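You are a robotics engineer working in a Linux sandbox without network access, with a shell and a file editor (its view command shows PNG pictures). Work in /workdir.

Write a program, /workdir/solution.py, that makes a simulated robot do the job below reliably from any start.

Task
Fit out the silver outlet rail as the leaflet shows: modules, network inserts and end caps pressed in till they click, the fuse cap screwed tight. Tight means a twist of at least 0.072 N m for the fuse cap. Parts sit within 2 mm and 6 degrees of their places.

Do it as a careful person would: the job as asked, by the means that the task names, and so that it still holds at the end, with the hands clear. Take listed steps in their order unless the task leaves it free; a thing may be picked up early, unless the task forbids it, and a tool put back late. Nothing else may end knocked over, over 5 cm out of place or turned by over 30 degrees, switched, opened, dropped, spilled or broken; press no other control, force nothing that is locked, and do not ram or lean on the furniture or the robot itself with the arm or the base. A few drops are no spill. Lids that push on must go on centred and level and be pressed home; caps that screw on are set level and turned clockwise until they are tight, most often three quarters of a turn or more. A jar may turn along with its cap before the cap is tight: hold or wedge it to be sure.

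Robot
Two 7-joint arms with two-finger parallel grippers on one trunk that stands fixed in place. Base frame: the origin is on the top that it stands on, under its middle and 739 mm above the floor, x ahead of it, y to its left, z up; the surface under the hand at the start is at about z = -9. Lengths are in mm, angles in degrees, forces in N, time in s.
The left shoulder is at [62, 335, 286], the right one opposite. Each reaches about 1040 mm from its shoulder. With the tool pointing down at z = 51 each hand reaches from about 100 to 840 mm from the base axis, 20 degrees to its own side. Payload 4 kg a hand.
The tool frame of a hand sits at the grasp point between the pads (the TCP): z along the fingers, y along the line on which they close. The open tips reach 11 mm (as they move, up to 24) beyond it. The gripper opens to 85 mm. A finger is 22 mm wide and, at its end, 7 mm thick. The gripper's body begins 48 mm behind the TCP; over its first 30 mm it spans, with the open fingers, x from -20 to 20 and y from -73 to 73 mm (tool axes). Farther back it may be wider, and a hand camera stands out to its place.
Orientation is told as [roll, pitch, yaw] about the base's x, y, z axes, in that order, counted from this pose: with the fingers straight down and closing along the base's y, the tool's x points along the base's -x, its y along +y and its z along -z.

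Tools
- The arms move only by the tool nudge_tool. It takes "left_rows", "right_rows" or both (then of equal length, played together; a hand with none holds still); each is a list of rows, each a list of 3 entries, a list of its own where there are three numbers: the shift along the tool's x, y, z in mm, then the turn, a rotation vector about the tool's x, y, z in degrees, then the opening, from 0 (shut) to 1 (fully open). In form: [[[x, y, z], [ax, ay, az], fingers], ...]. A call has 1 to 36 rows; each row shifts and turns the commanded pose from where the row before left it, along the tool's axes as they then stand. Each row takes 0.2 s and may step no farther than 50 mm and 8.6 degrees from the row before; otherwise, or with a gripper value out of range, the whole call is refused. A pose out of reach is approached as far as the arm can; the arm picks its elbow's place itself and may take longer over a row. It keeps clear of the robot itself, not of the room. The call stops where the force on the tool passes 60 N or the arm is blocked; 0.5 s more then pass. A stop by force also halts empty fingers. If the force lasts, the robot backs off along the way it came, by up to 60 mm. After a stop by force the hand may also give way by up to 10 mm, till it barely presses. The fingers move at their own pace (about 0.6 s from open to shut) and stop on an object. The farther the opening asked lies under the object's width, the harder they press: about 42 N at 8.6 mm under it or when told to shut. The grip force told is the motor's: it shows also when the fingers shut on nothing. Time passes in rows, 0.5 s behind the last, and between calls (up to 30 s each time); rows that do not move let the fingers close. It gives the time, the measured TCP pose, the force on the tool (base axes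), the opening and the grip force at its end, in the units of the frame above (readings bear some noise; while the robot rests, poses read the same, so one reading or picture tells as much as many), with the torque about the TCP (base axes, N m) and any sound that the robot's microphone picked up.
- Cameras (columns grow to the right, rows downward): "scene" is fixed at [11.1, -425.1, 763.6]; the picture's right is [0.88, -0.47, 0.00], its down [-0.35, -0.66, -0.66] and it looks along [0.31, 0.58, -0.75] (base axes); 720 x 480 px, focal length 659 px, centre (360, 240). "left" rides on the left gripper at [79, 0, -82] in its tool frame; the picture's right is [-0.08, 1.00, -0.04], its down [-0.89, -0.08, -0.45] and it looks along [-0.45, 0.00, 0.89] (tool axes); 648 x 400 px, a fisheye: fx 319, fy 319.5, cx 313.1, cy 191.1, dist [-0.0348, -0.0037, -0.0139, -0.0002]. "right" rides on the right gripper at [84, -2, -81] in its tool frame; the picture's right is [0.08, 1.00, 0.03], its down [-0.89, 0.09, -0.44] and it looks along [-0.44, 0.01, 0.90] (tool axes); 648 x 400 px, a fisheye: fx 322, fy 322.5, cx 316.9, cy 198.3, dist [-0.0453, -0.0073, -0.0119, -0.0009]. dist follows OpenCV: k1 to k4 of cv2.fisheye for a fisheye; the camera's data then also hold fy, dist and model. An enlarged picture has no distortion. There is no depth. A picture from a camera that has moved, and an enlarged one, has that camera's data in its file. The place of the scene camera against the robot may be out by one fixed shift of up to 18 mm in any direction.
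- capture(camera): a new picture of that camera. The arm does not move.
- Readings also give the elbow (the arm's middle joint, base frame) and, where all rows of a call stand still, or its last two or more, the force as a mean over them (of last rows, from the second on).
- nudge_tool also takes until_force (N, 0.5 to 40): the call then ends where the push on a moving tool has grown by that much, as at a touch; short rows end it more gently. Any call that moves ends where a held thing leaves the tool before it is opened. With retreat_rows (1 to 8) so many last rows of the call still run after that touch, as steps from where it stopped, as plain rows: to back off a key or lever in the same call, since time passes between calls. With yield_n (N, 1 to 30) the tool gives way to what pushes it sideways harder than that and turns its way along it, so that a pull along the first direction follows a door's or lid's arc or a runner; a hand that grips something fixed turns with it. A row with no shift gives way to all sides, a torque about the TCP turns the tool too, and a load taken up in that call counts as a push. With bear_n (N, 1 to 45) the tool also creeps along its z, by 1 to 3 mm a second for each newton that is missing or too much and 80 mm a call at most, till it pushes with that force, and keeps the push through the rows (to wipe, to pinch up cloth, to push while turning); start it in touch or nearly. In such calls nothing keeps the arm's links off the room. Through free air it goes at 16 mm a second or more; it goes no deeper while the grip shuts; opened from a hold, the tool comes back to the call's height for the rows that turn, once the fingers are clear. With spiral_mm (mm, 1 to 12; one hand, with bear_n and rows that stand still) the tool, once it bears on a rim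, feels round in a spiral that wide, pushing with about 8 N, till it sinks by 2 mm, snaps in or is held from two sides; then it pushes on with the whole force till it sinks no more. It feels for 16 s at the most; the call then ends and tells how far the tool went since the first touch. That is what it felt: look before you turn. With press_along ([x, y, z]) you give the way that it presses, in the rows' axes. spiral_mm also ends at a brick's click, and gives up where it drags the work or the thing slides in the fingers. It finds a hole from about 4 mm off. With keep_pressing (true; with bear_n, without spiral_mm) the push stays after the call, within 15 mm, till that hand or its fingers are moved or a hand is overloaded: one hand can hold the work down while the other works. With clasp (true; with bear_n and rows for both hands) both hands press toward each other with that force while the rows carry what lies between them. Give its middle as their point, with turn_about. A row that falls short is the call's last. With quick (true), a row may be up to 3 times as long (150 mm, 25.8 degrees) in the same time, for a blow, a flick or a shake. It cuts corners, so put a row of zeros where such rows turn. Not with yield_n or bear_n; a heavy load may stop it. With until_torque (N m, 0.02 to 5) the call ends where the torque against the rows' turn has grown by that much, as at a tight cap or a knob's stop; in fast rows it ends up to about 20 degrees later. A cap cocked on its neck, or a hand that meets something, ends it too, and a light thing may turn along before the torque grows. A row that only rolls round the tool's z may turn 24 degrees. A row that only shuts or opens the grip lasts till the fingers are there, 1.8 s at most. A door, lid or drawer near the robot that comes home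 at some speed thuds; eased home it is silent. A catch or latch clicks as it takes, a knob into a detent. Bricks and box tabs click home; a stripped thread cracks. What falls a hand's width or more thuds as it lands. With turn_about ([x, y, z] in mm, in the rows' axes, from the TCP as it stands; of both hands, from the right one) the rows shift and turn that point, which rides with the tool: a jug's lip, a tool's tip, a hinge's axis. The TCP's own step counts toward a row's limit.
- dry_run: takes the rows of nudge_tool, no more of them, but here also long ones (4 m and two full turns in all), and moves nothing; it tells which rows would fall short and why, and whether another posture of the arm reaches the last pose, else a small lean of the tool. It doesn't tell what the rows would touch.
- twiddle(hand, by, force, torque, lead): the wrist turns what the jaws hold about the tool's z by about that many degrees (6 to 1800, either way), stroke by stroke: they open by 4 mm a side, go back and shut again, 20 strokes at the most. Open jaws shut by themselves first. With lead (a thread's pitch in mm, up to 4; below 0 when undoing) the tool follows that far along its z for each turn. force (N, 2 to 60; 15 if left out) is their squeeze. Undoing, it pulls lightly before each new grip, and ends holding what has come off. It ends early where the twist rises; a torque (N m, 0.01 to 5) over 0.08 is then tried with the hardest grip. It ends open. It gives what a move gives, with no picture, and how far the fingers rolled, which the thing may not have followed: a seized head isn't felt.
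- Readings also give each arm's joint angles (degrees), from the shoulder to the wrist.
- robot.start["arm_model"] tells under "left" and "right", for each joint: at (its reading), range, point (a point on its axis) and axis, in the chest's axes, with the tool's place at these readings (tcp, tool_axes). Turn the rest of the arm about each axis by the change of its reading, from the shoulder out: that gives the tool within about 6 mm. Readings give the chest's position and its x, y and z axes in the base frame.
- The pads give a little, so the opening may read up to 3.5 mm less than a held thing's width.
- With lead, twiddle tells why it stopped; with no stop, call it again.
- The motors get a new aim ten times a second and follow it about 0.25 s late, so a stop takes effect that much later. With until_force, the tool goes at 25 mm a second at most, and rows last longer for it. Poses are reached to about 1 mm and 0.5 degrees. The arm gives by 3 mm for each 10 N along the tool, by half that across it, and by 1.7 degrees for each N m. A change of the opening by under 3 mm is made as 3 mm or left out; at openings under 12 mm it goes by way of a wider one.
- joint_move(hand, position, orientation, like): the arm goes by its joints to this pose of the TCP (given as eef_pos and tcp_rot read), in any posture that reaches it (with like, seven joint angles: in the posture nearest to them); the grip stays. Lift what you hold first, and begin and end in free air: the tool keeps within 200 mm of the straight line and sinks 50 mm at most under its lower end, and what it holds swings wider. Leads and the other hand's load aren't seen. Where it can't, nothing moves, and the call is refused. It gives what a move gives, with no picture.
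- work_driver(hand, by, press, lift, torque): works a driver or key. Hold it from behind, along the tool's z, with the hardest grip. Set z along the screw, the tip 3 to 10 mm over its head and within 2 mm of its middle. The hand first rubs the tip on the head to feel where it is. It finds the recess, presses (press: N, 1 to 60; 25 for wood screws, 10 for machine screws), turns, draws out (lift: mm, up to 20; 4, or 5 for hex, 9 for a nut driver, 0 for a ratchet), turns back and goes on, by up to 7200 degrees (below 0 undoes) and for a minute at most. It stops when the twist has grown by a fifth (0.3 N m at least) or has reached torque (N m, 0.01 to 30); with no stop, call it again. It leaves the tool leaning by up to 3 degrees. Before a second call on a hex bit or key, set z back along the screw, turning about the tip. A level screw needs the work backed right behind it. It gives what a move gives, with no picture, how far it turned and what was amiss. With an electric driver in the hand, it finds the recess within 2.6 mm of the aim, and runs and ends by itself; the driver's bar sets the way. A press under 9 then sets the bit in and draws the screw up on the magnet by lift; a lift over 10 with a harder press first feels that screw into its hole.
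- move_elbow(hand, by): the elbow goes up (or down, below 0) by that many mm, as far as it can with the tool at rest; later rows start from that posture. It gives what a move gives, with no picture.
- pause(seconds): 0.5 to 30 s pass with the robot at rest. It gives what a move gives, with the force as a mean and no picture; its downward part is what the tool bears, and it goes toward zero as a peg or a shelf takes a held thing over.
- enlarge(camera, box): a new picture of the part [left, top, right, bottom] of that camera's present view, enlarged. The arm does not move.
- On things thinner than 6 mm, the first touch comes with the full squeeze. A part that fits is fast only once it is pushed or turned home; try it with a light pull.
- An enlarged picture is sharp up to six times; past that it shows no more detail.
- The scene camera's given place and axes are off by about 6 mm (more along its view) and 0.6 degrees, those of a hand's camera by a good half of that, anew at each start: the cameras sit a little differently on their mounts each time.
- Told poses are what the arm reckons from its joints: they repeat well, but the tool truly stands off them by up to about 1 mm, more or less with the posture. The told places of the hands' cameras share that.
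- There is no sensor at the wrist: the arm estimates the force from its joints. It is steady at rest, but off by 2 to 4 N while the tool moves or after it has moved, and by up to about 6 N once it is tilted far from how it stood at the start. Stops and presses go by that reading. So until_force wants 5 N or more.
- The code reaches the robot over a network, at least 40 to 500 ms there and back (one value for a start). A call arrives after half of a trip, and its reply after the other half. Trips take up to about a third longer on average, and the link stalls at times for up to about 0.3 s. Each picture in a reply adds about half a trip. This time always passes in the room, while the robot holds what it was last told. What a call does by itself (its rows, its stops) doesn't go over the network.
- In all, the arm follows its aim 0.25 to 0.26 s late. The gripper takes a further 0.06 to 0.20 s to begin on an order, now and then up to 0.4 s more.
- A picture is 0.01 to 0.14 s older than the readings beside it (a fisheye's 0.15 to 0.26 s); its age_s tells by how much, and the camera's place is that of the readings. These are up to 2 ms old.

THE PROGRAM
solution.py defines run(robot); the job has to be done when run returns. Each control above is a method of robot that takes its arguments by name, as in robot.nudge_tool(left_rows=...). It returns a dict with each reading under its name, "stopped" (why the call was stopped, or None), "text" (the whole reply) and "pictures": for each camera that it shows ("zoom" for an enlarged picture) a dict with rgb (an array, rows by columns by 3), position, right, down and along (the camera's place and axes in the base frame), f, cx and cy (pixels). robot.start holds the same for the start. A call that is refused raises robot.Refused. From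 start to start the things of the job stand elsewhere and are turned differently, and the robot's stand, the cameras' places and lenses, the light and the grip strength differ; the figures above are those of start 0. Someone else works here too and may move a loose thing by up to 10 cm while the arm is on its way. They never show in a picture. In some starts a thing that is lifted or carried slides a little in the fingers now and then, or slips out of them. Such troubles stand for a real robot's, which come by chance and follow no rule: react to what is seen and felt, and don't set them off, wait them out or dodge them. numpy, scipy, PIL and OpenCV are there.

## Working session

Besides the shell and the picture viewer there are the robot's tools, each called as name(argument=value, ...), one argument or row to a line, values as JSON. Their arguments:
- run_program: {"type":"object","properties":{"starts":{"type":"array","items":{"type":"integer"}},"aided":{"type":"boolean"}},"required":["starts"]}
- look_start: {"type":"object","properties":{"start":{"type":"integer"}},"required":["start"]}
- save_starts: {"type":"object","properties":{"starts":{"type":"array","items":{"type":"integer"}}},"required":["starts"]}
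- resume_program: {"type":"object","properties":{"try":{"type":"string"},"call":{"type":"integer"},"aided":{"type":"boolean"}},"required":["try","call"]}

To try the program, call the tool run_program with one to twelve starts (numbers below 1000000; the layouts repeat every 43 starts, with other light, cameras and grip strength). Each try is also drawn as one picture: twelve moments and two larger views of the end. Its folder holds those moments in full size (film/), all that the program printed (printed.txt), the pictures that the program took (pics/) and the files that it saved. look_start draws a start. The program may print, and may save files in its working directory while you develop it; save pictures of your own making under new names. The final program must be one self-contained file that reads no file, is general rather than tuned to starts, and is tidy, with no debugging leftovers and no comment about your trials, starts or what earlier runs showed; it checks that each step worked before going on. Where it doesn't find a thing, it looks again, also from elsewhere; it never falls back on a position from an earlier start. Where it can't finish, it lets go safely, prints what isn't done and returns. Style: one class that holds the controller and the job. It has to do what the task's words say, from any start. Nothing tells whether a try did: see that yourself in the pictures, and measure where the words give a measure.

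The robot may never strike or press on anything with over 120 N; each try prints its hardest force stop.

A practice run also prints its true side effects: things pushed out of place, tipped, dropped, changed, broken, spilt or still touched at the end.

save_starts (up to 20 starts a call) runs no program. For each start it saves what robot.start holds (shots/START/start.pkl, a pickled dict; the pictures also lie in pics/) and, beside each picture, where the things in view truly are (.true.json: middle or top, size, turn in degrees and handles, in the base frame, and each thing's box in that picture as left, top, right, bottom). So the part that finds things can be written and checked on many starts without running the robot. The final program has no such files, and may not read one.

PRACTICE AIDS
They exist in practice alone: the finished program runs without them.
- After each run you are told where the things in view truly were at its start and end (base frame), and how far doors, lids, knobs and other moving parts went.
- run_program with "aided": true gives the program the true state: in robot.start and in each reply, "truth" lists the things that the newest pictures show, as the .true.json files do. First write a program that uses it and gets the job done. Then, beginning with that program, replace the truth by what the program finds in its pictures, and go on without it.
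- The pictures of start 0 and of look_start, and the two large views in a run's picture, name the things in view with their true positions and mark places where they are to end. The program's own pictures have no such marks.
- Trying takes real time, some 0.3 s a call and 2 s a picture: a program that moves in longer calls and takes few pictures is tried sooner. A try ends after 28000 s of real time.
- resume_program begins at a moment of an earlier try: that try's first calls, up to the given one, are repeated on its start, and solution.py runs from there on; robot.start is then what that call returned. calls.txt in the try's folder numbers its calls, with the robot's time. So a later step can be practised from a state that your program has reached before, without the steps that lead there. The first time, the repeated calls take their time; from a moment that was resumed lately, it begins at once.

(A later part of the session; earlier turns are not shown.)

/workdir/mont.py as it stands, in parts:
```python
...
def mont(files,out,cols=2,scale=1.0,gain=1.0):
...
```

```bash
cd /workdir && sed -n 111,290p runs/024_start0/log.txt | grep -v "move<travel\|withdraw\|settle" | cut -c1-200
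```

```text
#111 328s bear<click nudge r rows=7 bear_n=18 [221.0, 63.4, 53.8] [0.1, 0.0, 93.1] F [-1.3, -5.8, 16.4] op 48.9 ['heard: snap']
#112 329s relax<let_go nudge r rows=2 [220.9, 63.2, 53.8] [0.1, 0.0, 93.1] F [-0.5, -2.9, 5.4] op 48.9 
#113 331s set_fingers<let_go nudge r rows=1 [220.9, 62.7, 51.6] [0.1, 0.0, 93.1] F [-0.5, -1.0, 0.0] op 54.7 
#115 338s swing<travel joint r [291.2, 208.5, 91.2] [2.2, -0.1, -20.8] F [-0.6, -2.2, -0.7] op 54.7 q [ 44  57 -49  74  45  66  63] dq 1 
#116 344s swing<travel joint r [348.5, 285.8, 82.5] [0.3, 0.4, -136.6] F [-0.9, -0.7, -0.2] op 54.7 q [ 53  69 -44  41  42  80 -38] dq 4 
#118 348s move<pick nudge r rows=1 [349.5, 286.5, 82.6] [0.1, 0.9, -136.6] F [-1.2, -0.3, -0.3] op 64.0 
#119 350s feel<pick nudge r rows=9 until_force=9 [349.4, 285.8, 41.9] [0.1, 0.9, -136.6] F [-0.5, 0.0, -0.4] op 64.0 
#120 352s set_fingers<pick nudge r rows=1 [349.1, 286.0, 41.8] [0.1, 0.8, -136.5] F [-0.8, -0.2, -0.2] op 49.1 
#121 353s move<pick nudge r rows=3 [349.0, 286.1, 82.0] [0.1, 0.8, -136.6] F [-0.3, -1.0, -2.6] op 49.1 
#123 361s swing<travel joint r [299.9, 177.5, 109.8] [0.3, 0.7, -23.5] F [0.3, 0.1, -1.1] op 48.9 q [ 37  58 -58  76  49  71  59] dq 2 
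#124 366s swing<travel joint r [223.4, 21.2, 107.1] [0.1, 0.0, 93.3] F [0.2, -0.8, -1.3] op 48.9 q [ 22  48 -68 113  53  59 157] dq 0 
#126 370s move<set_in nudge r rows=1 [223.3, 21.0, 106.6] [-0.5, 0.4, 93.8] F [-0.2, -1.4, -1.6] op 48.9 
#127 372s feel<set_in nudge r rows=6 until_force=9 [223.8, 20.3, 80.6] [0.0, 0.6, 93.4] F [-1.3, -1.2, -0.7] op 48.9 
#131 379s feel<set_in nudge r rows=13 until_force=9 [223.2, 20.7, 63.0] [-0.2, 0.4, 93.7] F [-0.7, -1.6, 1.0] op 48.9 ['stopped in row 13 (right hand): touch']
#132 381s bear<click nudge r rows=7 bear_n=18 [223.2, 21.1, 56.7] [0.0, 0.7, 93.7] F [-0.1, -5.0, 17.2] op 48.9 ['heard: snap']
#133 382s relax<let_go nudge r rows=2 [223.2, 21.1, 56.7] [-0.1, 0.5, 93.7] F [-0.2, -0.7, 7.7] op 48.9 
#134 385s set_fingers<let_go nudge r rows=1 [223.2, 21.0, 56.7] [0.0, 0.5, 93.7] F [0.0, -2.0, -1.0] op 54.7 
#138 390s move<pick nudge r rows=1 [297.4, -62.0, 82.6] [0.0, 0.4, 91.6] F [-0.8, -1.4, -0.4] op 64.0 
#139 393s feel<pick nudge r rows=9 until_force=9 [296.4, -63.5, 41.8] [-0.1, 0.2, 92.0] F [-1.0, -0.3, -0.2] op 64.0 
#140 395s set_fingers<pick nudge r rows=1 [296.6, -63.5, 41.9] [-0.1, 0.2, 91.9] F [-1.0, -0.3, 0.2] op 48.9 
#141 396s move<pick nudge r rows=3 [297.2, -63.0, 82.4] [0.0, 0.2, 91.9] F [-1.3, -0.7, -1.4] op 48.9 
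#143 399s swing<travel joint r [225.6, -14.0, 106.9] [0.0, 0.1, 93.4] F [0.1, -1.4, -1.0] op 48.9 q [ 17  46 -70 118  54  57 157] dq 0 
#145 402s move<set_in nudge r rows=1 [225.8, -14.2, 106.8] [-0.3, -0.3, 93.9] F [0.3, -1.0, -0.9] op 48.9 
#146 404s feel<set_in nudge r rows=6 until_force=9 [225.1, -15.5, 77.8] [0.2, -0.5, 93.4] F [-0.5, -1.0, 0.4] op 48.9 
#150 411s feel<set_in nudge r rows=12 until_force=9 [225.8, -14.5, 56.8] [-0.3, -0.3, 93.5] F [-0.5, -1.2, 5.2] op 48.9 
#151 413s bear<click nudge r rows=7 bear_n=18 [225.8, -14.7, 53.3] [-0.1, -0.2, 93.5] F [0.5, -1.6, 18.4] op 48.9 ['heard: snap']
#152 415s relax<let_go nudge r rows=2 [225.8, -14.7, 53.3] [-0.1, -0.1, 93.5] F [0.9, 1.1, 3.1] op 48.9 
#153 416s set_fingers<let_go nudge r rows=1 [225.8, -14.8, 53.2] [-0.1, -0.1, 93.5] F [-0.4, -0.7, -0.3] op 54.7 
#155 426s swing<travel joint r [286.9, 99.3, 88.2] [1.3, 1.2, -69.7] F [-0.5, -1.3, -0.7] op 54.7 q [ 27  56 -64  96  57  64   2] dq 1 
#156 435s swing<travel joint r [342.7, 173.7, 82.6] [-0.2, 0.2, 125.9] F [-0.9, -1.9, 0.2] op 54.7 q [  34   65  -63   74   57   74 -151] dq 0 
#158 438s move<pick nudge r rows=1 [343.3, 174.4, 82.3] [0.3, 0.4, 125.4] F [-0.1, -1.5, -0.2] op 63.6 
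#159 440s feel<pick nudge r rows=8 until_force=9 [342.8, 174.6, 42.6] [-0.1, 0.3, 125.8] F [1.1, -1.0, 0.5] op 63.6 
#160 442s set_fingers<pick nudge r rows=1 [342.9, 174.5, 42.7] [-0.1, 0.3, 125.8] F [1.0, -1.0, 0.6] op 48.9 
#161 443s move<pick nudge r rows=3 [343.8, 175.0, 83.2] [0.1, 0.4, 125.8] F [-0.3, -0.9, -0.7] op 48.9 
#163 453s swing<travel joint r [280.1, 74.8, 106.5] [-1.8, -0.7, -71.1] F [0.4, -0.7, -0.6] op 48.9 q [ 23  59 -73  97  58  73   0] dq 3 
#164 462s swing<travel joint r [227.8, -42.0, 106.7] [0.0, -0.2, 93.5] F [-0.6, -1.0, -1.0] op 48.9 q [ 10  58 -87 123  64  71 146] dq 1 
#166 465s move<set_in nudge r rows=1 [227.1, -43.1, 107.7] [-0.1, -0.2, 93.5] F [-0.6, -0.7, -0.8] op 48.9 
#167 467s feel<set_in nudge r rows=6 until_force=9 [227.5, -42.0, 77.2] [0.0, -0.2, 93.5] F [-0.7, 0.6, -0.6] op 48.9 
#171 474s feel<set_in nudge r rows=13 until_force=9 [227.6, -42.5, 63.6] [-0.1, -0.2, 93.6] F [0.2, 0.3, 0.2] op 48.9 ['stopped in row 11 (right hand): touch']
#172 476s bear<click nudge r rows=7 bear_n=18 [227.5, -42.5, 56.9] [-0.1, -0.2, 93.5] F [-0.6, -2.5, 10.0] op 48.9 
#173 478s bear<click nudge r rows=7 bear_n=32 [227.7, -42.3, 54.0] [-0.2, 0.2, 93.6] F [0.1, -3.6, 28.4] op 48.9 ['heard: snap']
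#174 479s relax<let_go nudge r rows=2 [227.4, -42.7, 54.1] [-0.2, 0.2, 93.5] F [0.6, -0.4, 9.0] op 48.9 
#175 481s set_fingers<let_go nudge r rows=1 [227.3, -42.7, 54.0] [-0.1, 0.2, 93.5] F [-0.3, -0.5, 0.5] op 54.7 
#178 496s swing<travel joint r [383.6, 101.6, 82.7] [0.1, 0.1, -170.9] F [0.1, -1.6, -1.3] op 54.7 q [ 21  65 -70  83  62  75 -87] dq 4 
#180 499s move<pick nudge r rows=1 [383.6, 101.5, 83.1] [0.0, 0.8, -170.9] F [0.1, -0.8, -0.7] op 64.0 
#181 502s feel<pick nudge r rows=9 until_force=9 [383.7, 102.9, 41.7] [0.3, 1.2, -170.9] F [0.0, -1.9, 0.1] op 63.6 
#182 503s set_fingers<pick nudge r rows=1 [383.8, 103.0, 42.2] [0.3, 1.2, -170.9] F [-0.2, -1.6, 0.1] op 49.1 
#183 504s move<pick nudge r rows=3 [383.2, 101.4, 81.9] [0.2, 1.2, -170.4] F [-0.3, -1.6, -1.6] op 49.1 
#185 REFUSED joint_move right it slipped out of the fingers [  5.  58. -89. 127.  64.  71. 146.] [ 19.  62. -73.  88.  62.  76. -62.]
#186 511s set_fingers<let_go nudge r rows=1 [365.3, 87.5, 108.8] [0.3, 0.9, -142.5] F [-1.8, -0.8, -0.4] op 54.7 
#187 514s swing<travel joint r [296.2, 32.3, 183.7] [0.0, 24.9, -142.5] F [-0.1, -1.6, 0.9] op 54.7 q [ 11  52 -93 122  81  75 -98] dq 3 
#190 522s swing<travel joint r [493.1, -105.5, 258.8] [0.6, 1.4, -93.4] F [0.0, -0.9, -0.3] op 54.7 q [-12  52 -86  81  52  91  18] dq 3 
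#191 525s swing<travel joint r [459.0, -325.6, 263.1] [3.1, 1.3, -88.8] F [-0.3, -1.2, -0.5] op 54.7 q [-52  39 -87  99  41  78  49] dq 2 
#192 528s swing<travel joint r [323.8, -462.0, 226.9] [0.1, 0.3, -90.1] F [0.8, -1.5, 0.2] op 54.7 q [-92  27 -89 117  30  66  80] dq 0 
#194 531s swing<travel joint l [374.7, 426.4, 264.6] [8.3, -8.8, -49.0] F [-1.5, -0.5, 0.0] op 85.3 q [   9   -3   30  119   -5   53 -108] dq 1 
#195 533s swing<travel joint l [403.3, 248.0, 315.0] [22.7, -10.7, -98.6] F [-0.5, -0.9, -1.4] op 85.3 q [ 30 -10  23 119  -9  48 -86] dq 3 
#196 535s swing<travel joint l [399.3, 146.4, 201.0] [9.7, -6.7, -117.7] F [-0.1, 0.4, -0.8] op 85.3 q [ 51  13  35 117 -22  46 -66] dq 1 
#197 537s swing<travel joint l [367.7, 85.7, 81.7] [-0.5, 0.2, -137.3] F [0.6, 0.3, 0.3] op 85.3 q [ 67  35  42 115 -34  42 -48] dq 2 
#199 541s move<pick nudge l rows=1 [366.3, 85.2, 82.2] [-0.4, 1.0, -137.2] F [0.2, 0.0, -0.6] op 64.4 
#200 543s feel<pick nudge l rows=8 until_force=9 [367.3, 86.5, 41.5] [-0.4, 1.0, -137.2] F [-0.8, -1.0, 0.8] op 64.4 
#201 544s set_fingers<pick nudge l rows=1 [367.1, 86.3, 41.7] [0.1, 1.1, -137.2] F [-0.9, -1.0, 0.1] op 49.1 
#202 546s move<pick nudge l rows=3 [367.1, 85.7, 83.3] [-0.4, 0.9, -137.2] F [0.1, 0.0, -1.4] op 49.1 
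#204 552s move<set_in nudge l rows=1 [229.8, -78.7, 105.1] [0.0, 0.9, 93.2] F [-1.3, 0.1, -2.2] op 49.1 
#205 555s feel<set_in nudge l rows=6 until_force=9 [228.4, -78.0, 77.1] [0.0, 0.9, 93.2] F [-0.3, -0.4, 0.8] op 49.1 
#209 562s feel<set_in nudge l rows=12 until_force=9 [228.9, -78.6, 59.3] [-0.3, 0.3, 93.3] F [-0.4, 0.5, 1.3] op 49.1 ['stopped in row 12 (left hand): touch']
#210 564s bear<click nudge l rows=7 bear_n=18 [229.1, -78.3, 53.3] [0.0, 0.8, 93.3] F [-2.0, 5.3, 18.8] op 49.1 ['heard: snap']
#211 565s relax<let_go nudge l rows=2 [229.1, -78.1, 53.3] [0.0, 0.9, 93.3] F [-0.8, 1.6, 6.2] op 49.1 
#212 567s set_fingers<let_go nudge l rows=1 [229.1, -78.0, 53.2] [0.0, 0.9, 93.3] F [-0.3, 0.4, 1.2] op 54.5 
#216 577s swing<travel joint l [385.7, -71.1, 117.2] [-6.8, 10.4, -152.2] F [0.1, 0.2, -1.4] op 36.4 q [ 70  44  23  82  -5  62 -78] dq 0 
#217 579s swing<travel joint l [367.8, -106.5, 183.7] [-0.1, 25.0, -151.2] F [0.1, -0.5, -0.1] op 36.4 q [  74   38    8   81   22   66 -106] dq 1 
#219 584s swing<travel joint l [393.7, -38.6, 167.3] [-5.3, 10.3, -129.4] F [-1.4, -1.1, -1.0] op 36.4 q [ 70  40  30  81  -9  70 -93] dq 1 
#220 586s swing<travel joint l [453.3, -37.4, 198.8] [0.1, -8.0, -111.2] F [-1.0, 0.5, -0.7] op 36.4 q [ 66  40  49  81 -39  74 -80] dq 3 
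#223 594s move<pick nudge l rows=1 [443.8, -66.8, 69.1] [2.9, 2.6, 151.1] F [-0.2, -1.4, -0.7] op 36.4 
#224 597s feel<pick nudge l rows=8 until_force=9 [443.2, -69.2, 29.1] [3.4, 2.5, 150.7] F [-0.3, -0.5, -0.8] op 36.4 
#225 598s set_fingers<pick nudge l rows=1 [443.3, -69.4, 29.6] [3.4, 2.6, 150.7] F [-0.2, -0.1, -0.5] op 22.0 
#226 600s move<pick nudge l rows=3 [443.8, -66.5, 69.5] [2.9, 2.6, 150.6] F [-0.6, 0.1, -1.4] op 22.0 
#228 605s move<set_in nudge l rows=1 [218.2, 137.3, 107.8] [-0.2, 1.7, 123.1] F [-1.1, 0.4, -0.8] op 21.1 
#229 607s feel<set_in nudge l rows=6 until_force=9 [218.0, 137.9, 80.3] [0.1, 1.9, 123.1] F [-1.2, 0.4, -0.7] op 21.1 
#233 613s feel<set_in nudge l rows=8 until_force=9 [218.2, 137.8, 72.2] [0.1, 1.8, 123.1] F [-0.9, -0.6, 0.8] op 21.1 ['stopped in row 7 (left hand): touch']
#234 614s set_fingers<let_go nudge l rows=1 [218.1, 137.7, 72.2] [-0.3, 1.6, 123.1] F [-0.7, -0.3, -0.1] op 28.0 
#236 617s set_fingers<come_over nudge l rows=1 [218.1, 137.8, 85.6] [-0.3, 1.6, 123.1] F [-1.2, -0.6, -1.3] op 32.1 
#238 620s feel<screw_tight nudge l rows=6 until_force=9 [215.9, 140.9, 67.9] [-0.1, 0.0, 123.1] F [-0.9, -1.7, -0.5] op 32.1 
#240 629s screw_tight<advance twidd l by=720 force=25 torque=0.1 lead=1.5 [215.8, 139.5, 69.2] [0.3, -0.5, 5.4] F [0.2, 1.0, -1.1] op 21.1 T [-0.13, 0.14, 0.02] ['the left upper arm leant on something
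#241 632s screw_tight<advance twidd l by=720 force=25 torque=0.1 lead=1.5 [215.3, 139.2, 70.3] [0.5, -1.0, -1.7] F [-0.6, 0.3, -6.6] op 21.1 T [0.16, -0.02, -0.07] ['the left upper arm leant on someth
#242 635s screw_tight<advance twidd l by=720 force=25 torque=0.1 lead=1.5 [215.9, 139.5, 69.7] [0.4, -1.5, -6.5] F [-2.2, 1.2, -6.2] op 21.1 T [0.0, -0.15, 0.09] ['the left upper arm leant on somethin
#243 638s screw_tight<advance twidd l by=720 force=25 torque=0.1 lead=1.5 [215.9, 139.5, 69.8] [0.4, -1.6, -7.0] F [-1.3, 1.8, -6.9] op 21.1 T [0.02, -0.11, 0.03] ['the left upper arm leant on somethi
#245 640s set_fingers<come_over nudge l rows=1 [215.3, 139.6, 85.3] [0.4, -1.6, -7.1] F [-0.4, 0.7, -2.3] op 32.1 
#246 643s swing<travel joint l [216.3, 140.2, 98.2] [0.2, -0.1, -7.0] F [-0.3, 0.4, -1.4] op 32.1 q [ 60  15  12 140  -7  26 144] dq 5 
#248 646s feel<screw_tight nudge l rows=6 until_force=9 [215.8, 140.5, 68.0] [-0.1, 0.0, -7.5] F [0.2, 0.3, -0.4] op 32.1 
#252 656s screw_tight<advance twidd l by=720 force=25 torque=0.1 lead=1.5 [214.7, 139.8, 68.4] [0.6, -0.4, -72.1] F [-0.8, -0.2, -0.2] op 21.1 T [-0.17, -0.22, 0.17] ['the left upper arm leant on some
#253 659s screw_tight<advance twidd l by=720 force=25 torque=0.1 lead=1.5 [214.3, 139.0, 69.3] [1.3, -0.4, -76.0] F [-0.7, 1.0, 0.9] op 21.1 T [-0.08, -0.04, 0.04] ['the left upper arm leant on someth
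#254 662s screw_tight<advance twidd l by=720 force=25 torque=0.1 lead=1.5 [214.1, 139.1, 69.4] [1.8, -0.5, -79.2] F [-1.2, 0.2, 0.4] op 21.1 T [-0.21, -0.16, 0.05] ['the left upper arm leant on someth
#255 666s screw_tight<advance twidd l by=720 force=25 torque=0.1 lead=1.5 [213.0, 139.2, 69.3] [2.1, -0.4, -82.0] F [0.0, 0.6, -0.4] op 21.1 T [0.02, -0.06, -0.01] ['the left upper arm leant on someth
#257 668s set_fingers<come_over nudge l rows=1 [211.9, 138.6, 86.4] [2.1, -0.4, -82.0] F [-0.8, -0.6, -1.7] op 32.1 
#258 686s swing<travel joint l [216.0, 140.6, 97.9] [0.1, 0.0, -82.0] F [-0.4, -0.4, -1.5] op 32.1 q [  39   16  -14  139    9   26 -159] dq 2 ['the left upper arm leant on something, up to 22 N']
#259 688s swing<travel joint l [216.4, 140.9, 98.0] [0.0, -0.2, -82.1] F [-0.6, -0.4, -1.8] op 32.1 q [  64   15   17  140  -10   26 -136] dq 1 
#261 691s feel<screw_tight nudge l rows=6 until_force=9 [216.1, 140.8, 68.0] [-0.1, 0.7, -81.6] F [-0.4, -0.1, 0.1] op 32.1 
#263 700s screw_tight<advance twidd l by=720 force=25 torque=0.1 lead=1.5 [215.8, 138.7, 68.3] [0.2, 1.2, 154.7] F [-0.3, -0.4, -0.1] op 21.1 T [-0.05, 0.14, -0.02] ['the left upper arm leant on somet
#264 703s screw_tight<advance twidd l by=720 force=25 torque=0.1 lead=1.5 [214.0, 138.3, 68.9] [-0.1, 1.4, 148.6] F [-0.8, 0.3, -1.4] op 21.1 T [0.15, -0.06, -0.01] ['the left upper arm leant on somet
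#265 706s screw_tight<advance twidd l by=720 force=25 torque=0.1 lead=1.5 [213.7, 138.0, 70.0] [-0.7, 1.8, 140.2] F [-0.5, 0.8, -2.5] op 21.1 T [-0.04, 0.05, -0.01] ['the left upper arm leant on somet
#266 710s screw_tight<advance twidd l by=720 force=25 torque=0.1 lead=1.5 [212.8, 137.9, 70.2] [-1.4, 2.1, 131.2] F [0.1, 1.4, -0.9] op 21.1 T [0.08, 0.21, -0.06] ['the left upper arm leant on somethi
#268 712s set_fingers<come_over nudge l rows=1 [212.1, 137.4, 85.7] [-1.4, 2.1, 131.2] F [-0.8, 0.4, -1.8] op 32.1 
#269 715s swing<travel joint l [216.1, 140.9, 98.5] [-0.2, -0.1, 131.1] F [-0.1, 0.7, -2.4] op 32.1 q [ 64  15  16 140  -9  26   9] dq 1 
#271 719s feel<screw_tight nudge l rows=7 until_force=9 [216.1, 141.0, 67.3] [0.2, 0.0, 131.2] F [-0.2, 0.2, -0.9] op 32.1 
#275 729s screw_tight<advance twidd l by=720 force=25 torque=0.1 lead=1.5 [214.5, 138.3, 69.3] [-0.3, -0.8, 22.4] F [0.1, 1.4, -3.3] op 21.1 T [0.07, 0.09, 0.07] ['the left upper arm leant on somethin
#276 732s screw_tight<advance twidd l by=720 force=25 torque=0.1 lead=1.5 [213.5, 138.2, 68.8] [-0.6, -1.3, 15.4] F [-1.0, 0.0, -0.4] op 21.1 T [0.15, -0.1, -0.01] ['the left upper arm leant on someth
#277 736s screw_tight<advance twidd l by=720 force=25 torque=0.1 lead=1.5 [212.1, 137.9, 70.0] [-0.2, -2.0, 6.5] F [-0.3, 1.1, -6.4] op 21.1 T [-0.18, -0.09, -0.01] ['the left upper arm leant on somet
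#278 739s screw_tight<advance twidd l by=720 force=25 torque=0.1 lead=1.5 [213.0, 138.3, 69.1] [-0.4, -2.1, 6.1] F [-1.0, 2.5, -5.3] op 21.1 T [-0.1, 0.05, 0.04] ['the left upper arm leant on somethin
#280 741s set_fingers<come_over nudge l rows=1 [212.5, 138.7, 85.2] [-0.4, -2.1, 6.1] F [-0.5, -0.7, -2.8] op 32.1 
#281 744s swing<travel joint l [216.3, 140.8, 98.3] [0.1, -0.2, 6.0] F [-1.5, 0.4, -1.7] op 32.1 q [ 61  15  13 140  -7  26 132] dq 4 
#283 747s feel<screw_tight nudge l rows=6 until_force=9 [215.5, 141.3, 67.9] [-0.1, 0.1, 6.5] F [-1.6, -0.2, -0.4] op 32.1 
#287 757s screw_tight<advance twidd l by=720 force=25 torque=0.1 lead=1.5 [213.8, 137.2, 68.5] [-0.2, 0.0, -68.3] F [-1.2, 0.5, -1.2] op 21.1 T [0.01, -0.17, -0.02] ['the left upper arm leant on somet
#288 760s screw_tight<advance twidd l by=720 force=25 torque=0.1 lead=1.5 [214.0, 136.3, 68.8] [0.4, -0.4, -71.4] F [-1.5, -0.4, -1.5] op 21.1 T [0.07, -0.23, -0.09] ['the left upper arm leant on some
#289 764s screw_tight<advance twidd l by=720 force=25 torque=0.1 lead=1.5 [212.6, 135.8, 68.9] [0.7, -0.6, -74.4] F [-1.1, 0.3, -1.2] op 21.1 T [-0.01, -0.11, 0.13] ['the left upper arm leant on somet
#290 767s screw_tight<advance twidd l by=720 force=25 torque=0.1 lead=1.5 [211.9, 135.5, 69.8] [1.2, -0.5, -77.5] F [-1.5, 0.4, -3.2] op 21.1 T [0.14, -0.14, -0.04] ['the left upper arm leant on somet
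```

```bash
cd /workdir && sed -n 325,420p runs/024_start0/log.txt | grep -v "withdraw\|swing" | cut -c1-190
```

```text
#326 876s move<travel nudge r rows=2 [300.1, -158.0, 83.1] [0.4, -30.6, -154.9] F [-1.0, 0.5, -1.9] op 30.8 
#327 878s move<pick nudge r rows=1 [298.7, -157.3, 65.1] [-0.4, -30.6, -154.0] F [0.2, 0.5, -1.3] op 30.8 
#328 880s feel<pick nudge r rows=9 until_force=9 [300.3, -157.8, 25.2] [-0.4, -30.5, -154.0] F [0.2, 0.0, -2.1] op 30.8 
#329 882s set_fingers<pick nudge r rows=1 [300.0, -158.0, 25.1] [0.1, -30.6, -154.3] F [0.6, 0.1, -2.2] op 16.0 
#330 884s move<pick nudge r rows=3 [299.3, -157.9, 65.1] [0.1, -30.6, -153.8] F [-0.9, -0.4, -3.1] op 16.0 
#333 REFUSED joint_move right joint_move was refused: it found no way there; nothing moved [ 30.  61. -54.  85.  43.  97. 155.] [  3.  51. -69. 104.  55.  77. -25.]
#339 904s move<travel nudge r rows=2 [361.1, 43.5, 91.6] [-0.1, 59.9, -90.1] F [-1.1, 1.0, 0.7] op 16.0 
#340 906s move<set_down nudge r rows=1 [363.0, 42.3, 68.1] [0.0, 61.9, -89.7] F [-2.1, 1.1, 2.6] op 16.0 
#341 908s feel<set_down nudge r rows=9 until_force=9 [361.1, 42.6, 29.7] [-0.2, 61.8, -90.2] F [-2.3, -1.1, 10.4] op 16.0 
#342 910s relax<let_go nudge r rows=2 [361.1, 42.5, 29.7] [-0.2, 61.7, -90.2] F [-1.3, 1.6, 5.9] op 16.0 
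#343 911s set_fingers<let_go nudge r rows=1 [361.4, 41.3, 28.5] [-0.7, 61.3, -90.7] F [-1.1, 0.2, 3.3] op 21.6 
#348 933s move<travel nudge r rows=2 [432.1, -185.1, 85.2] [0.4, 52.2, -43.4] F [-0.4, 1.3, -1.2] op 21.6 
#351 944s move<travel nudge r rows=2 [328.4, -85.6, 124.1] [-0.2, -26.7, -43.2] F [-1.9, -3.1, -0.5] op 21.6 
#355 958s move<travel nudge r rows=2 [321.1, -463.2, 226.8] [0.1, -0.3, -29.7] F [-0.9, -1.0, 0.0] op 21.6 
#359 973s move<travel nudge l rows=2 [347.7, -108.2, 85.2] [-0.6, 2.1, 137.0] F [-0.5, 1.3, -0.3] op 32.1 
#360 975s move<pick nudge l rows=1 [347.6, -107.2, 64.9] [-0.6, 2.1, 137.0] F [-1.2, 1.0, -0.6] op 32.1 
#361 977s feel<pick nudge l rows=8 until_force=9 [347.3, -107.2, 25.8] [-0.6, 2.0, 136.5] F [-0.5, 0.5, -0.3] op 32.1 
#362 979s set_fingers<pick nudge l rows=1 [347.2, -107.3, 25.7] [-0.6, 2.0, 136.5] F [-0.6, 0.5, -0.3] op 16.0 
#363 980s move<pick nudge l rows=3 [346.8, -107.8, 66.1] [-0.5, 2.0, 137.1] F [-1.0, 0.5, -1.3] op 16.0 
#364 983s move<travel nudge l rows=8 [120.4, -175.9, 88.1] [-0.1, 0.1, -179.9] F [0.3, -0.3, -1.1] op 16.0 
#365 984s move<set_down nudge l rows=1 [119.4, -175.3, 58.7] [0.0, 4.4, -180.0] F [-0.5, -0.7, -0.5] op 16.0 
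#366 987s feel<set_down nudge l rows=9 until_force=9 [118.9, -176.8, 20.4] [-0.3, 3.8, 180.0] F [-1.2, -0.7, 0.0] op 16.0 ['stopped in row 9 (left hand): touch']
#367 989s set_fingers<let_go nudge l rows=1 [119.0, -176.9, 20.4] [-0.3, 3.8, 180.0] F [-1.0, -1.0, -0.4] op 21.6 
#373 1004s move<travel nudge l rows=2 [263.1, 555.1, 226.0] [-0.2, -0.1, 179.9] F [-0.3, -0.6, 0.2] op 21.6 
#377 1019s move<travel nudge r rows=2 [141.6, -176.1, 87.5] [0.3, -30.2, 179.5] F [-1.3, 1.0, -2.2] op 30.8 
#378 1021s move<pick nudge r rows=1 [138.7, -177.4, 58.8] [-0.2, -30.1, -179.7] F [-1.2, -0.2, -1.8] op 30.8 
#379 1023s feel<pick nudge r rows=8 until_force=9 [139.8, -177.1, 18.4] [-0.2, -30.1, -179.8] F [-1.1, 0.0, -1.1] op 30.8 
#380 1025s set_fingers<pick nudge r rows=1 [140.2, -177.4, 18.6] [-0.2, -30.1, 179.8] F [-0.7, -0.3, -1.3] op 16.0 
#381 1026s move<pick nudge r rows=3 [139.6, -178.1, 59.3] [-0.1, -29.9, -179.7] F [-0.3, -0.6, -2.8] op 16.0 
#387 1046s move<travel nudge r rows=2 [216.7, -57.0, 96.0] [0.1, 59.8, 93.3] F [-2.9, -1.7, -0.9] op 16.0 
#388 1048s move<set_in nudge r rows=1 [218.6, -61.0, 95.5] [-0.2, 60.6, 93.6] F [-3.4, -1.5, -1.2] op 16.0 
#389 1050s feel<set_in nudge r rows=5 until_force=9 [217.7, -59.8, 74.5] [0.1, 60.7, 93.9] F [-6.4, -3.1, 6.2] op 16.0 
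#391 1052s move<travel nudge r rows=2 [218.5, -60.0, 96.2] [-0.2, 60.5, 93.6] F [-2.9, -1.1, -2.7] op 16.0 
#392 1055s move<set_in nudge r rows=1 [218.5, -59.9, 96.4] [-0.7, 60.1, 93.2] F [-3.4, -1.4, -2.4] op 16.0 
#393 1057s feel<set_in nudge r rows=5 until_force=9 [218.1, -60.3, 75.4] [-0.2, 60.4, 93.6] F [-3.1, -0.6, 0.8] op 16.0 ['stopped in row 5 (right hand): touch']
#395 1060s move<travel nudge r rows=2 [218.3, -59.8, 95.5] [-0.2, 60.4, 93.6] F [-3.6, -1.6, -2.4] op 16.0 
#396 1062s move<set_in nudge r rows=1 [220.8, -60.1, 95.6] [-1.5, 60.1, 93.0] F [-4.4, -1.1, -2.2] op 16.0 
#397 1064s feel<set_in nudge r rows=5 until_force=9 [220.1, -60.3, 75.1] [-0.5, 60.2, 93.8] F [-3.6, -1.7, 0.1] op 16.0 ['stopped in row 5 (right hand): touch']
#406 1090s move<travel nudge r rows=2 [92.3, -167.7, 90.6] [-1.0, 60.3, 179.0] F [-4.0, -1.0, 2.8] op 16.0 
#407 1091s move<set_down nudge r rows=1 [93.1, -168.1, 61.1] [-0.5, 59.7, 179.9] F [-3.7, -2.0, 4.2] op 16.0 
#408 1094s feel<set_down nudge r rows=9 until_force=9 [92.1, -166.0, 20.7] [-0.5, 59.9, 179.5] F [-5.0, -2.8, 9.8] op 16.0 
#409 1095s relax<let_go nudge r rows=2 [90.2, -166.5, 20.7] [-0.6, 59.8, 179.4] F [-3.6, -1.7, 4.9] op 16.0 
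#410 1096s set_fingers<let_go nudge r rows=1 [90.1, -166.7, 21.2] [-0.6, 59.8, 179.4] F [-3.7, -2.1, 3.9] op 22.0 
#415 1109s move<travel nudge r rows=2 [331.9, -462.4, 225.9] [0.1, -0.5, -179.9] F [-0.9, -1.1, -0.7] op 22.0 
#420 1122s move<travel nudge l rows=2 [113.7, -165.7, 85.8] [0.0, 0.1, 90.0] F [0.5, 0.1, 0.0] op 28.8 
```

```bash
cd /workdir && for d in runs/023_* runs/024*; do echo $d $(stat -c %y $d/solution.py | cut -c12-19) $(stat -c %y $d/film.png | cut -c12-19) $(tail -1 $d/calls.txt); done; ls runs/024_start0/pics | sed -n '60,100p' | tr '\n' ' '; grep -n enlarge runs/024_start0/calls.txt | sed -n '34,60p' | tr '\n' ' '; cat mont.py
```

```text
runs/023_start43 18:29:02 00:00:00 41 95.8 s enlarge
runs/023_start44 18:28:48 00:00:00 37 93.7 s enlarge
runs/023_start45 18:28:54 00:00:00 36 92.6 s enlarge
runs/023_start46 18:28:40 00:00:00 9 86.8 s enlarge
runs/023_start47 18:28:46 00:00:00 40 117.6 s enlarge
runs/023_start48 18:28:32 00:00:00 36 87.6 s enlarge
runs/023_start49 18:29:06 00:00:00 34 82.0 s enlarge
runs/023_start55 18:28:47 00:00:00 34 76.5 s enlarge
runs/023_start58 18:29:09 00:00:00 89 268.7 s enlarge
runs/023_start67 18:29:11 00:00:00 38 80.1 s enlarge
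runs/023_start81 18:28:33 00:00:00 36 89.9 s enlarge
runs/023_start85 18:28:31 00:00:00 45 119.2 s enlarge
runs/024_start0 19:16:53 00:00:00 1068 2216.6 s nudge_tool
1036_zoom.png 1038_zoom.json 1038_zoom.png 1040_zoom.json 1040_zoom.png 1046_zoom.json 1046_zoom.png 1053_zoom.json 1053_zoom.png 1069_zoom.json 1069_zoom.png 1075_zoom.json 1075_zoom.png 1080_zoom.json 1080_zoom.png 1089_zoom.json 1089_zoom.png 1095_zoom.json 1095_zoom.png 1104_zoom.json 1104_zoom.png 1106_zoom.json 1106_zoom.png 119_zoom.json 119_zoom.png 128_zoom.json 128_zoom.png 148_zoom.json 148_zoom.png 154_zoom.json 154_zoom.png 170_zoom.json 170_zoom.png 180_zoom.json 180_zoom.png 194_zoom.json 194_zoom.png 202_zoom.json 202_zoom.png 218_zoom.json 218_zoom.png 232:232 539.5 s enlarge 238:238 550.8 s enlarge 250:250 573.2 s enlarge 255:255 581.0 s enlarge 259:259 587.9 s enlarge 261:261 593.1 s enlarge 267:267 603.1 s enlarge 358:358 848.0 s enlarge 360:360 852.0 s enlarge 369:369 876.6 s enlarge 382:382 904.4 s enlarge 392:392 933.5 s enlarge 396:396 944.1 s enlarge 405:405 973.7 s enlarge 411:411 983.1 s enlarge 425:425 1019.6 s enlarge 436:436 1046.3 s enlarge 441:441 1052.9 s enlarge 446:446 1059.8 s enlarge 458:458 1089.9 s enlarge 473:473 1121.8 s enlarge 479:479 1131.9 s enlarge 488:488 1143.8 s enlarge 494:494 1151.4 s enlarge 500:500 1159.9 s enlarge 507:507 1174.8 s enlarge 513:513 1183.9 s enlarge import cv2,numpy as np,sys
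def mont(files,out,cols=2,scale=1.0,gain=1.0):
    ims=[cv2.imread(f) if isinstance(f,str) else f for f in files]
    h=max(i.shape[0] for i in ims);w=max(i.shape[1] for i in ims)
    ims=[cv2.copyMakeBorder(i,0,h-i.shape[0],0,w-i.shape[1],cv2.BORDER_CONSTANT) for i in ims]
    while len(ims)%cols: ims.append(np.zeros_like(ims[0]))
    m=np.vstack([np.hstack(ims[i:i+cols]) for i in range(0,len(ims),cols)])
    if scale!=1: m=cv2.resize(m,None,fx=scale,fy=scale,interpolation=cv2.INTER_AREA if scale<1 else cv2.INTER_CUBIC)
    if gain!=1: m=np.clip(m*gain,0,255).astype(np.uint8)
    cv2.imwrite(out,m)
if __name__=='__main__':
    mont(sys.argv[5:],sys.argv[1],int(sys.argv[2]),float(sys.argv[3]),float(sys.argv[4]))
```

```bash
cd /workdir && cat > pic.py <<'E'
"""pic.py rundir out cols scale call..: montage of the pictures taken at these call numbers"""
import sys,glob,os
from mont import mont
def files(d):
    calls=[int(l.split()[0]) for l in open(d+'/calls.txt') if 'enlarge' in l]
    fs=sorted(glob.glob(d+'/pics/*_zoom.png'),key=lambda f:int(os.path.basename(f).split('_')[0]))
    return dict(zip(calls,fs))
if __name__=='__main__':
    m=files(sys.argv[1]); mont([m[int(c)] for c in sys.argv[5:]],sys.argv[2],int(sys.argv[3]),float(sys.argv[4]),1.6)
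E
python pic.py runs/024_start0 v/a.png 3 0.6 267 369 382 425 436 446; for d in runs/023_*; do stat -c %y $d/calls.txt $d/printed.txt $d | cut -c12-19 | tr '\n' ' '; echo; done
```

```text
00:00:00 18:29:02 18:30:18 
00:00:00 18:28:48 18:30:06 
00:00:00 18:28:54 18:30:08 
00:00:00 18:28:40 18:35:14 
00:00:00 18:28:47 18:30:20 
00:00:00 18:28:32 18:29:46 
00:00:00 18:29:06 18:30:17 
00:00:00 18:28:47 18:29:57 
00:00:00 18:29:09 18:32:23 
00:00:00 18:29:11 18:30:23 
00:00:00 18:28:33 18:29:49 
00:00:00 18:28:31 18:30:06 
```

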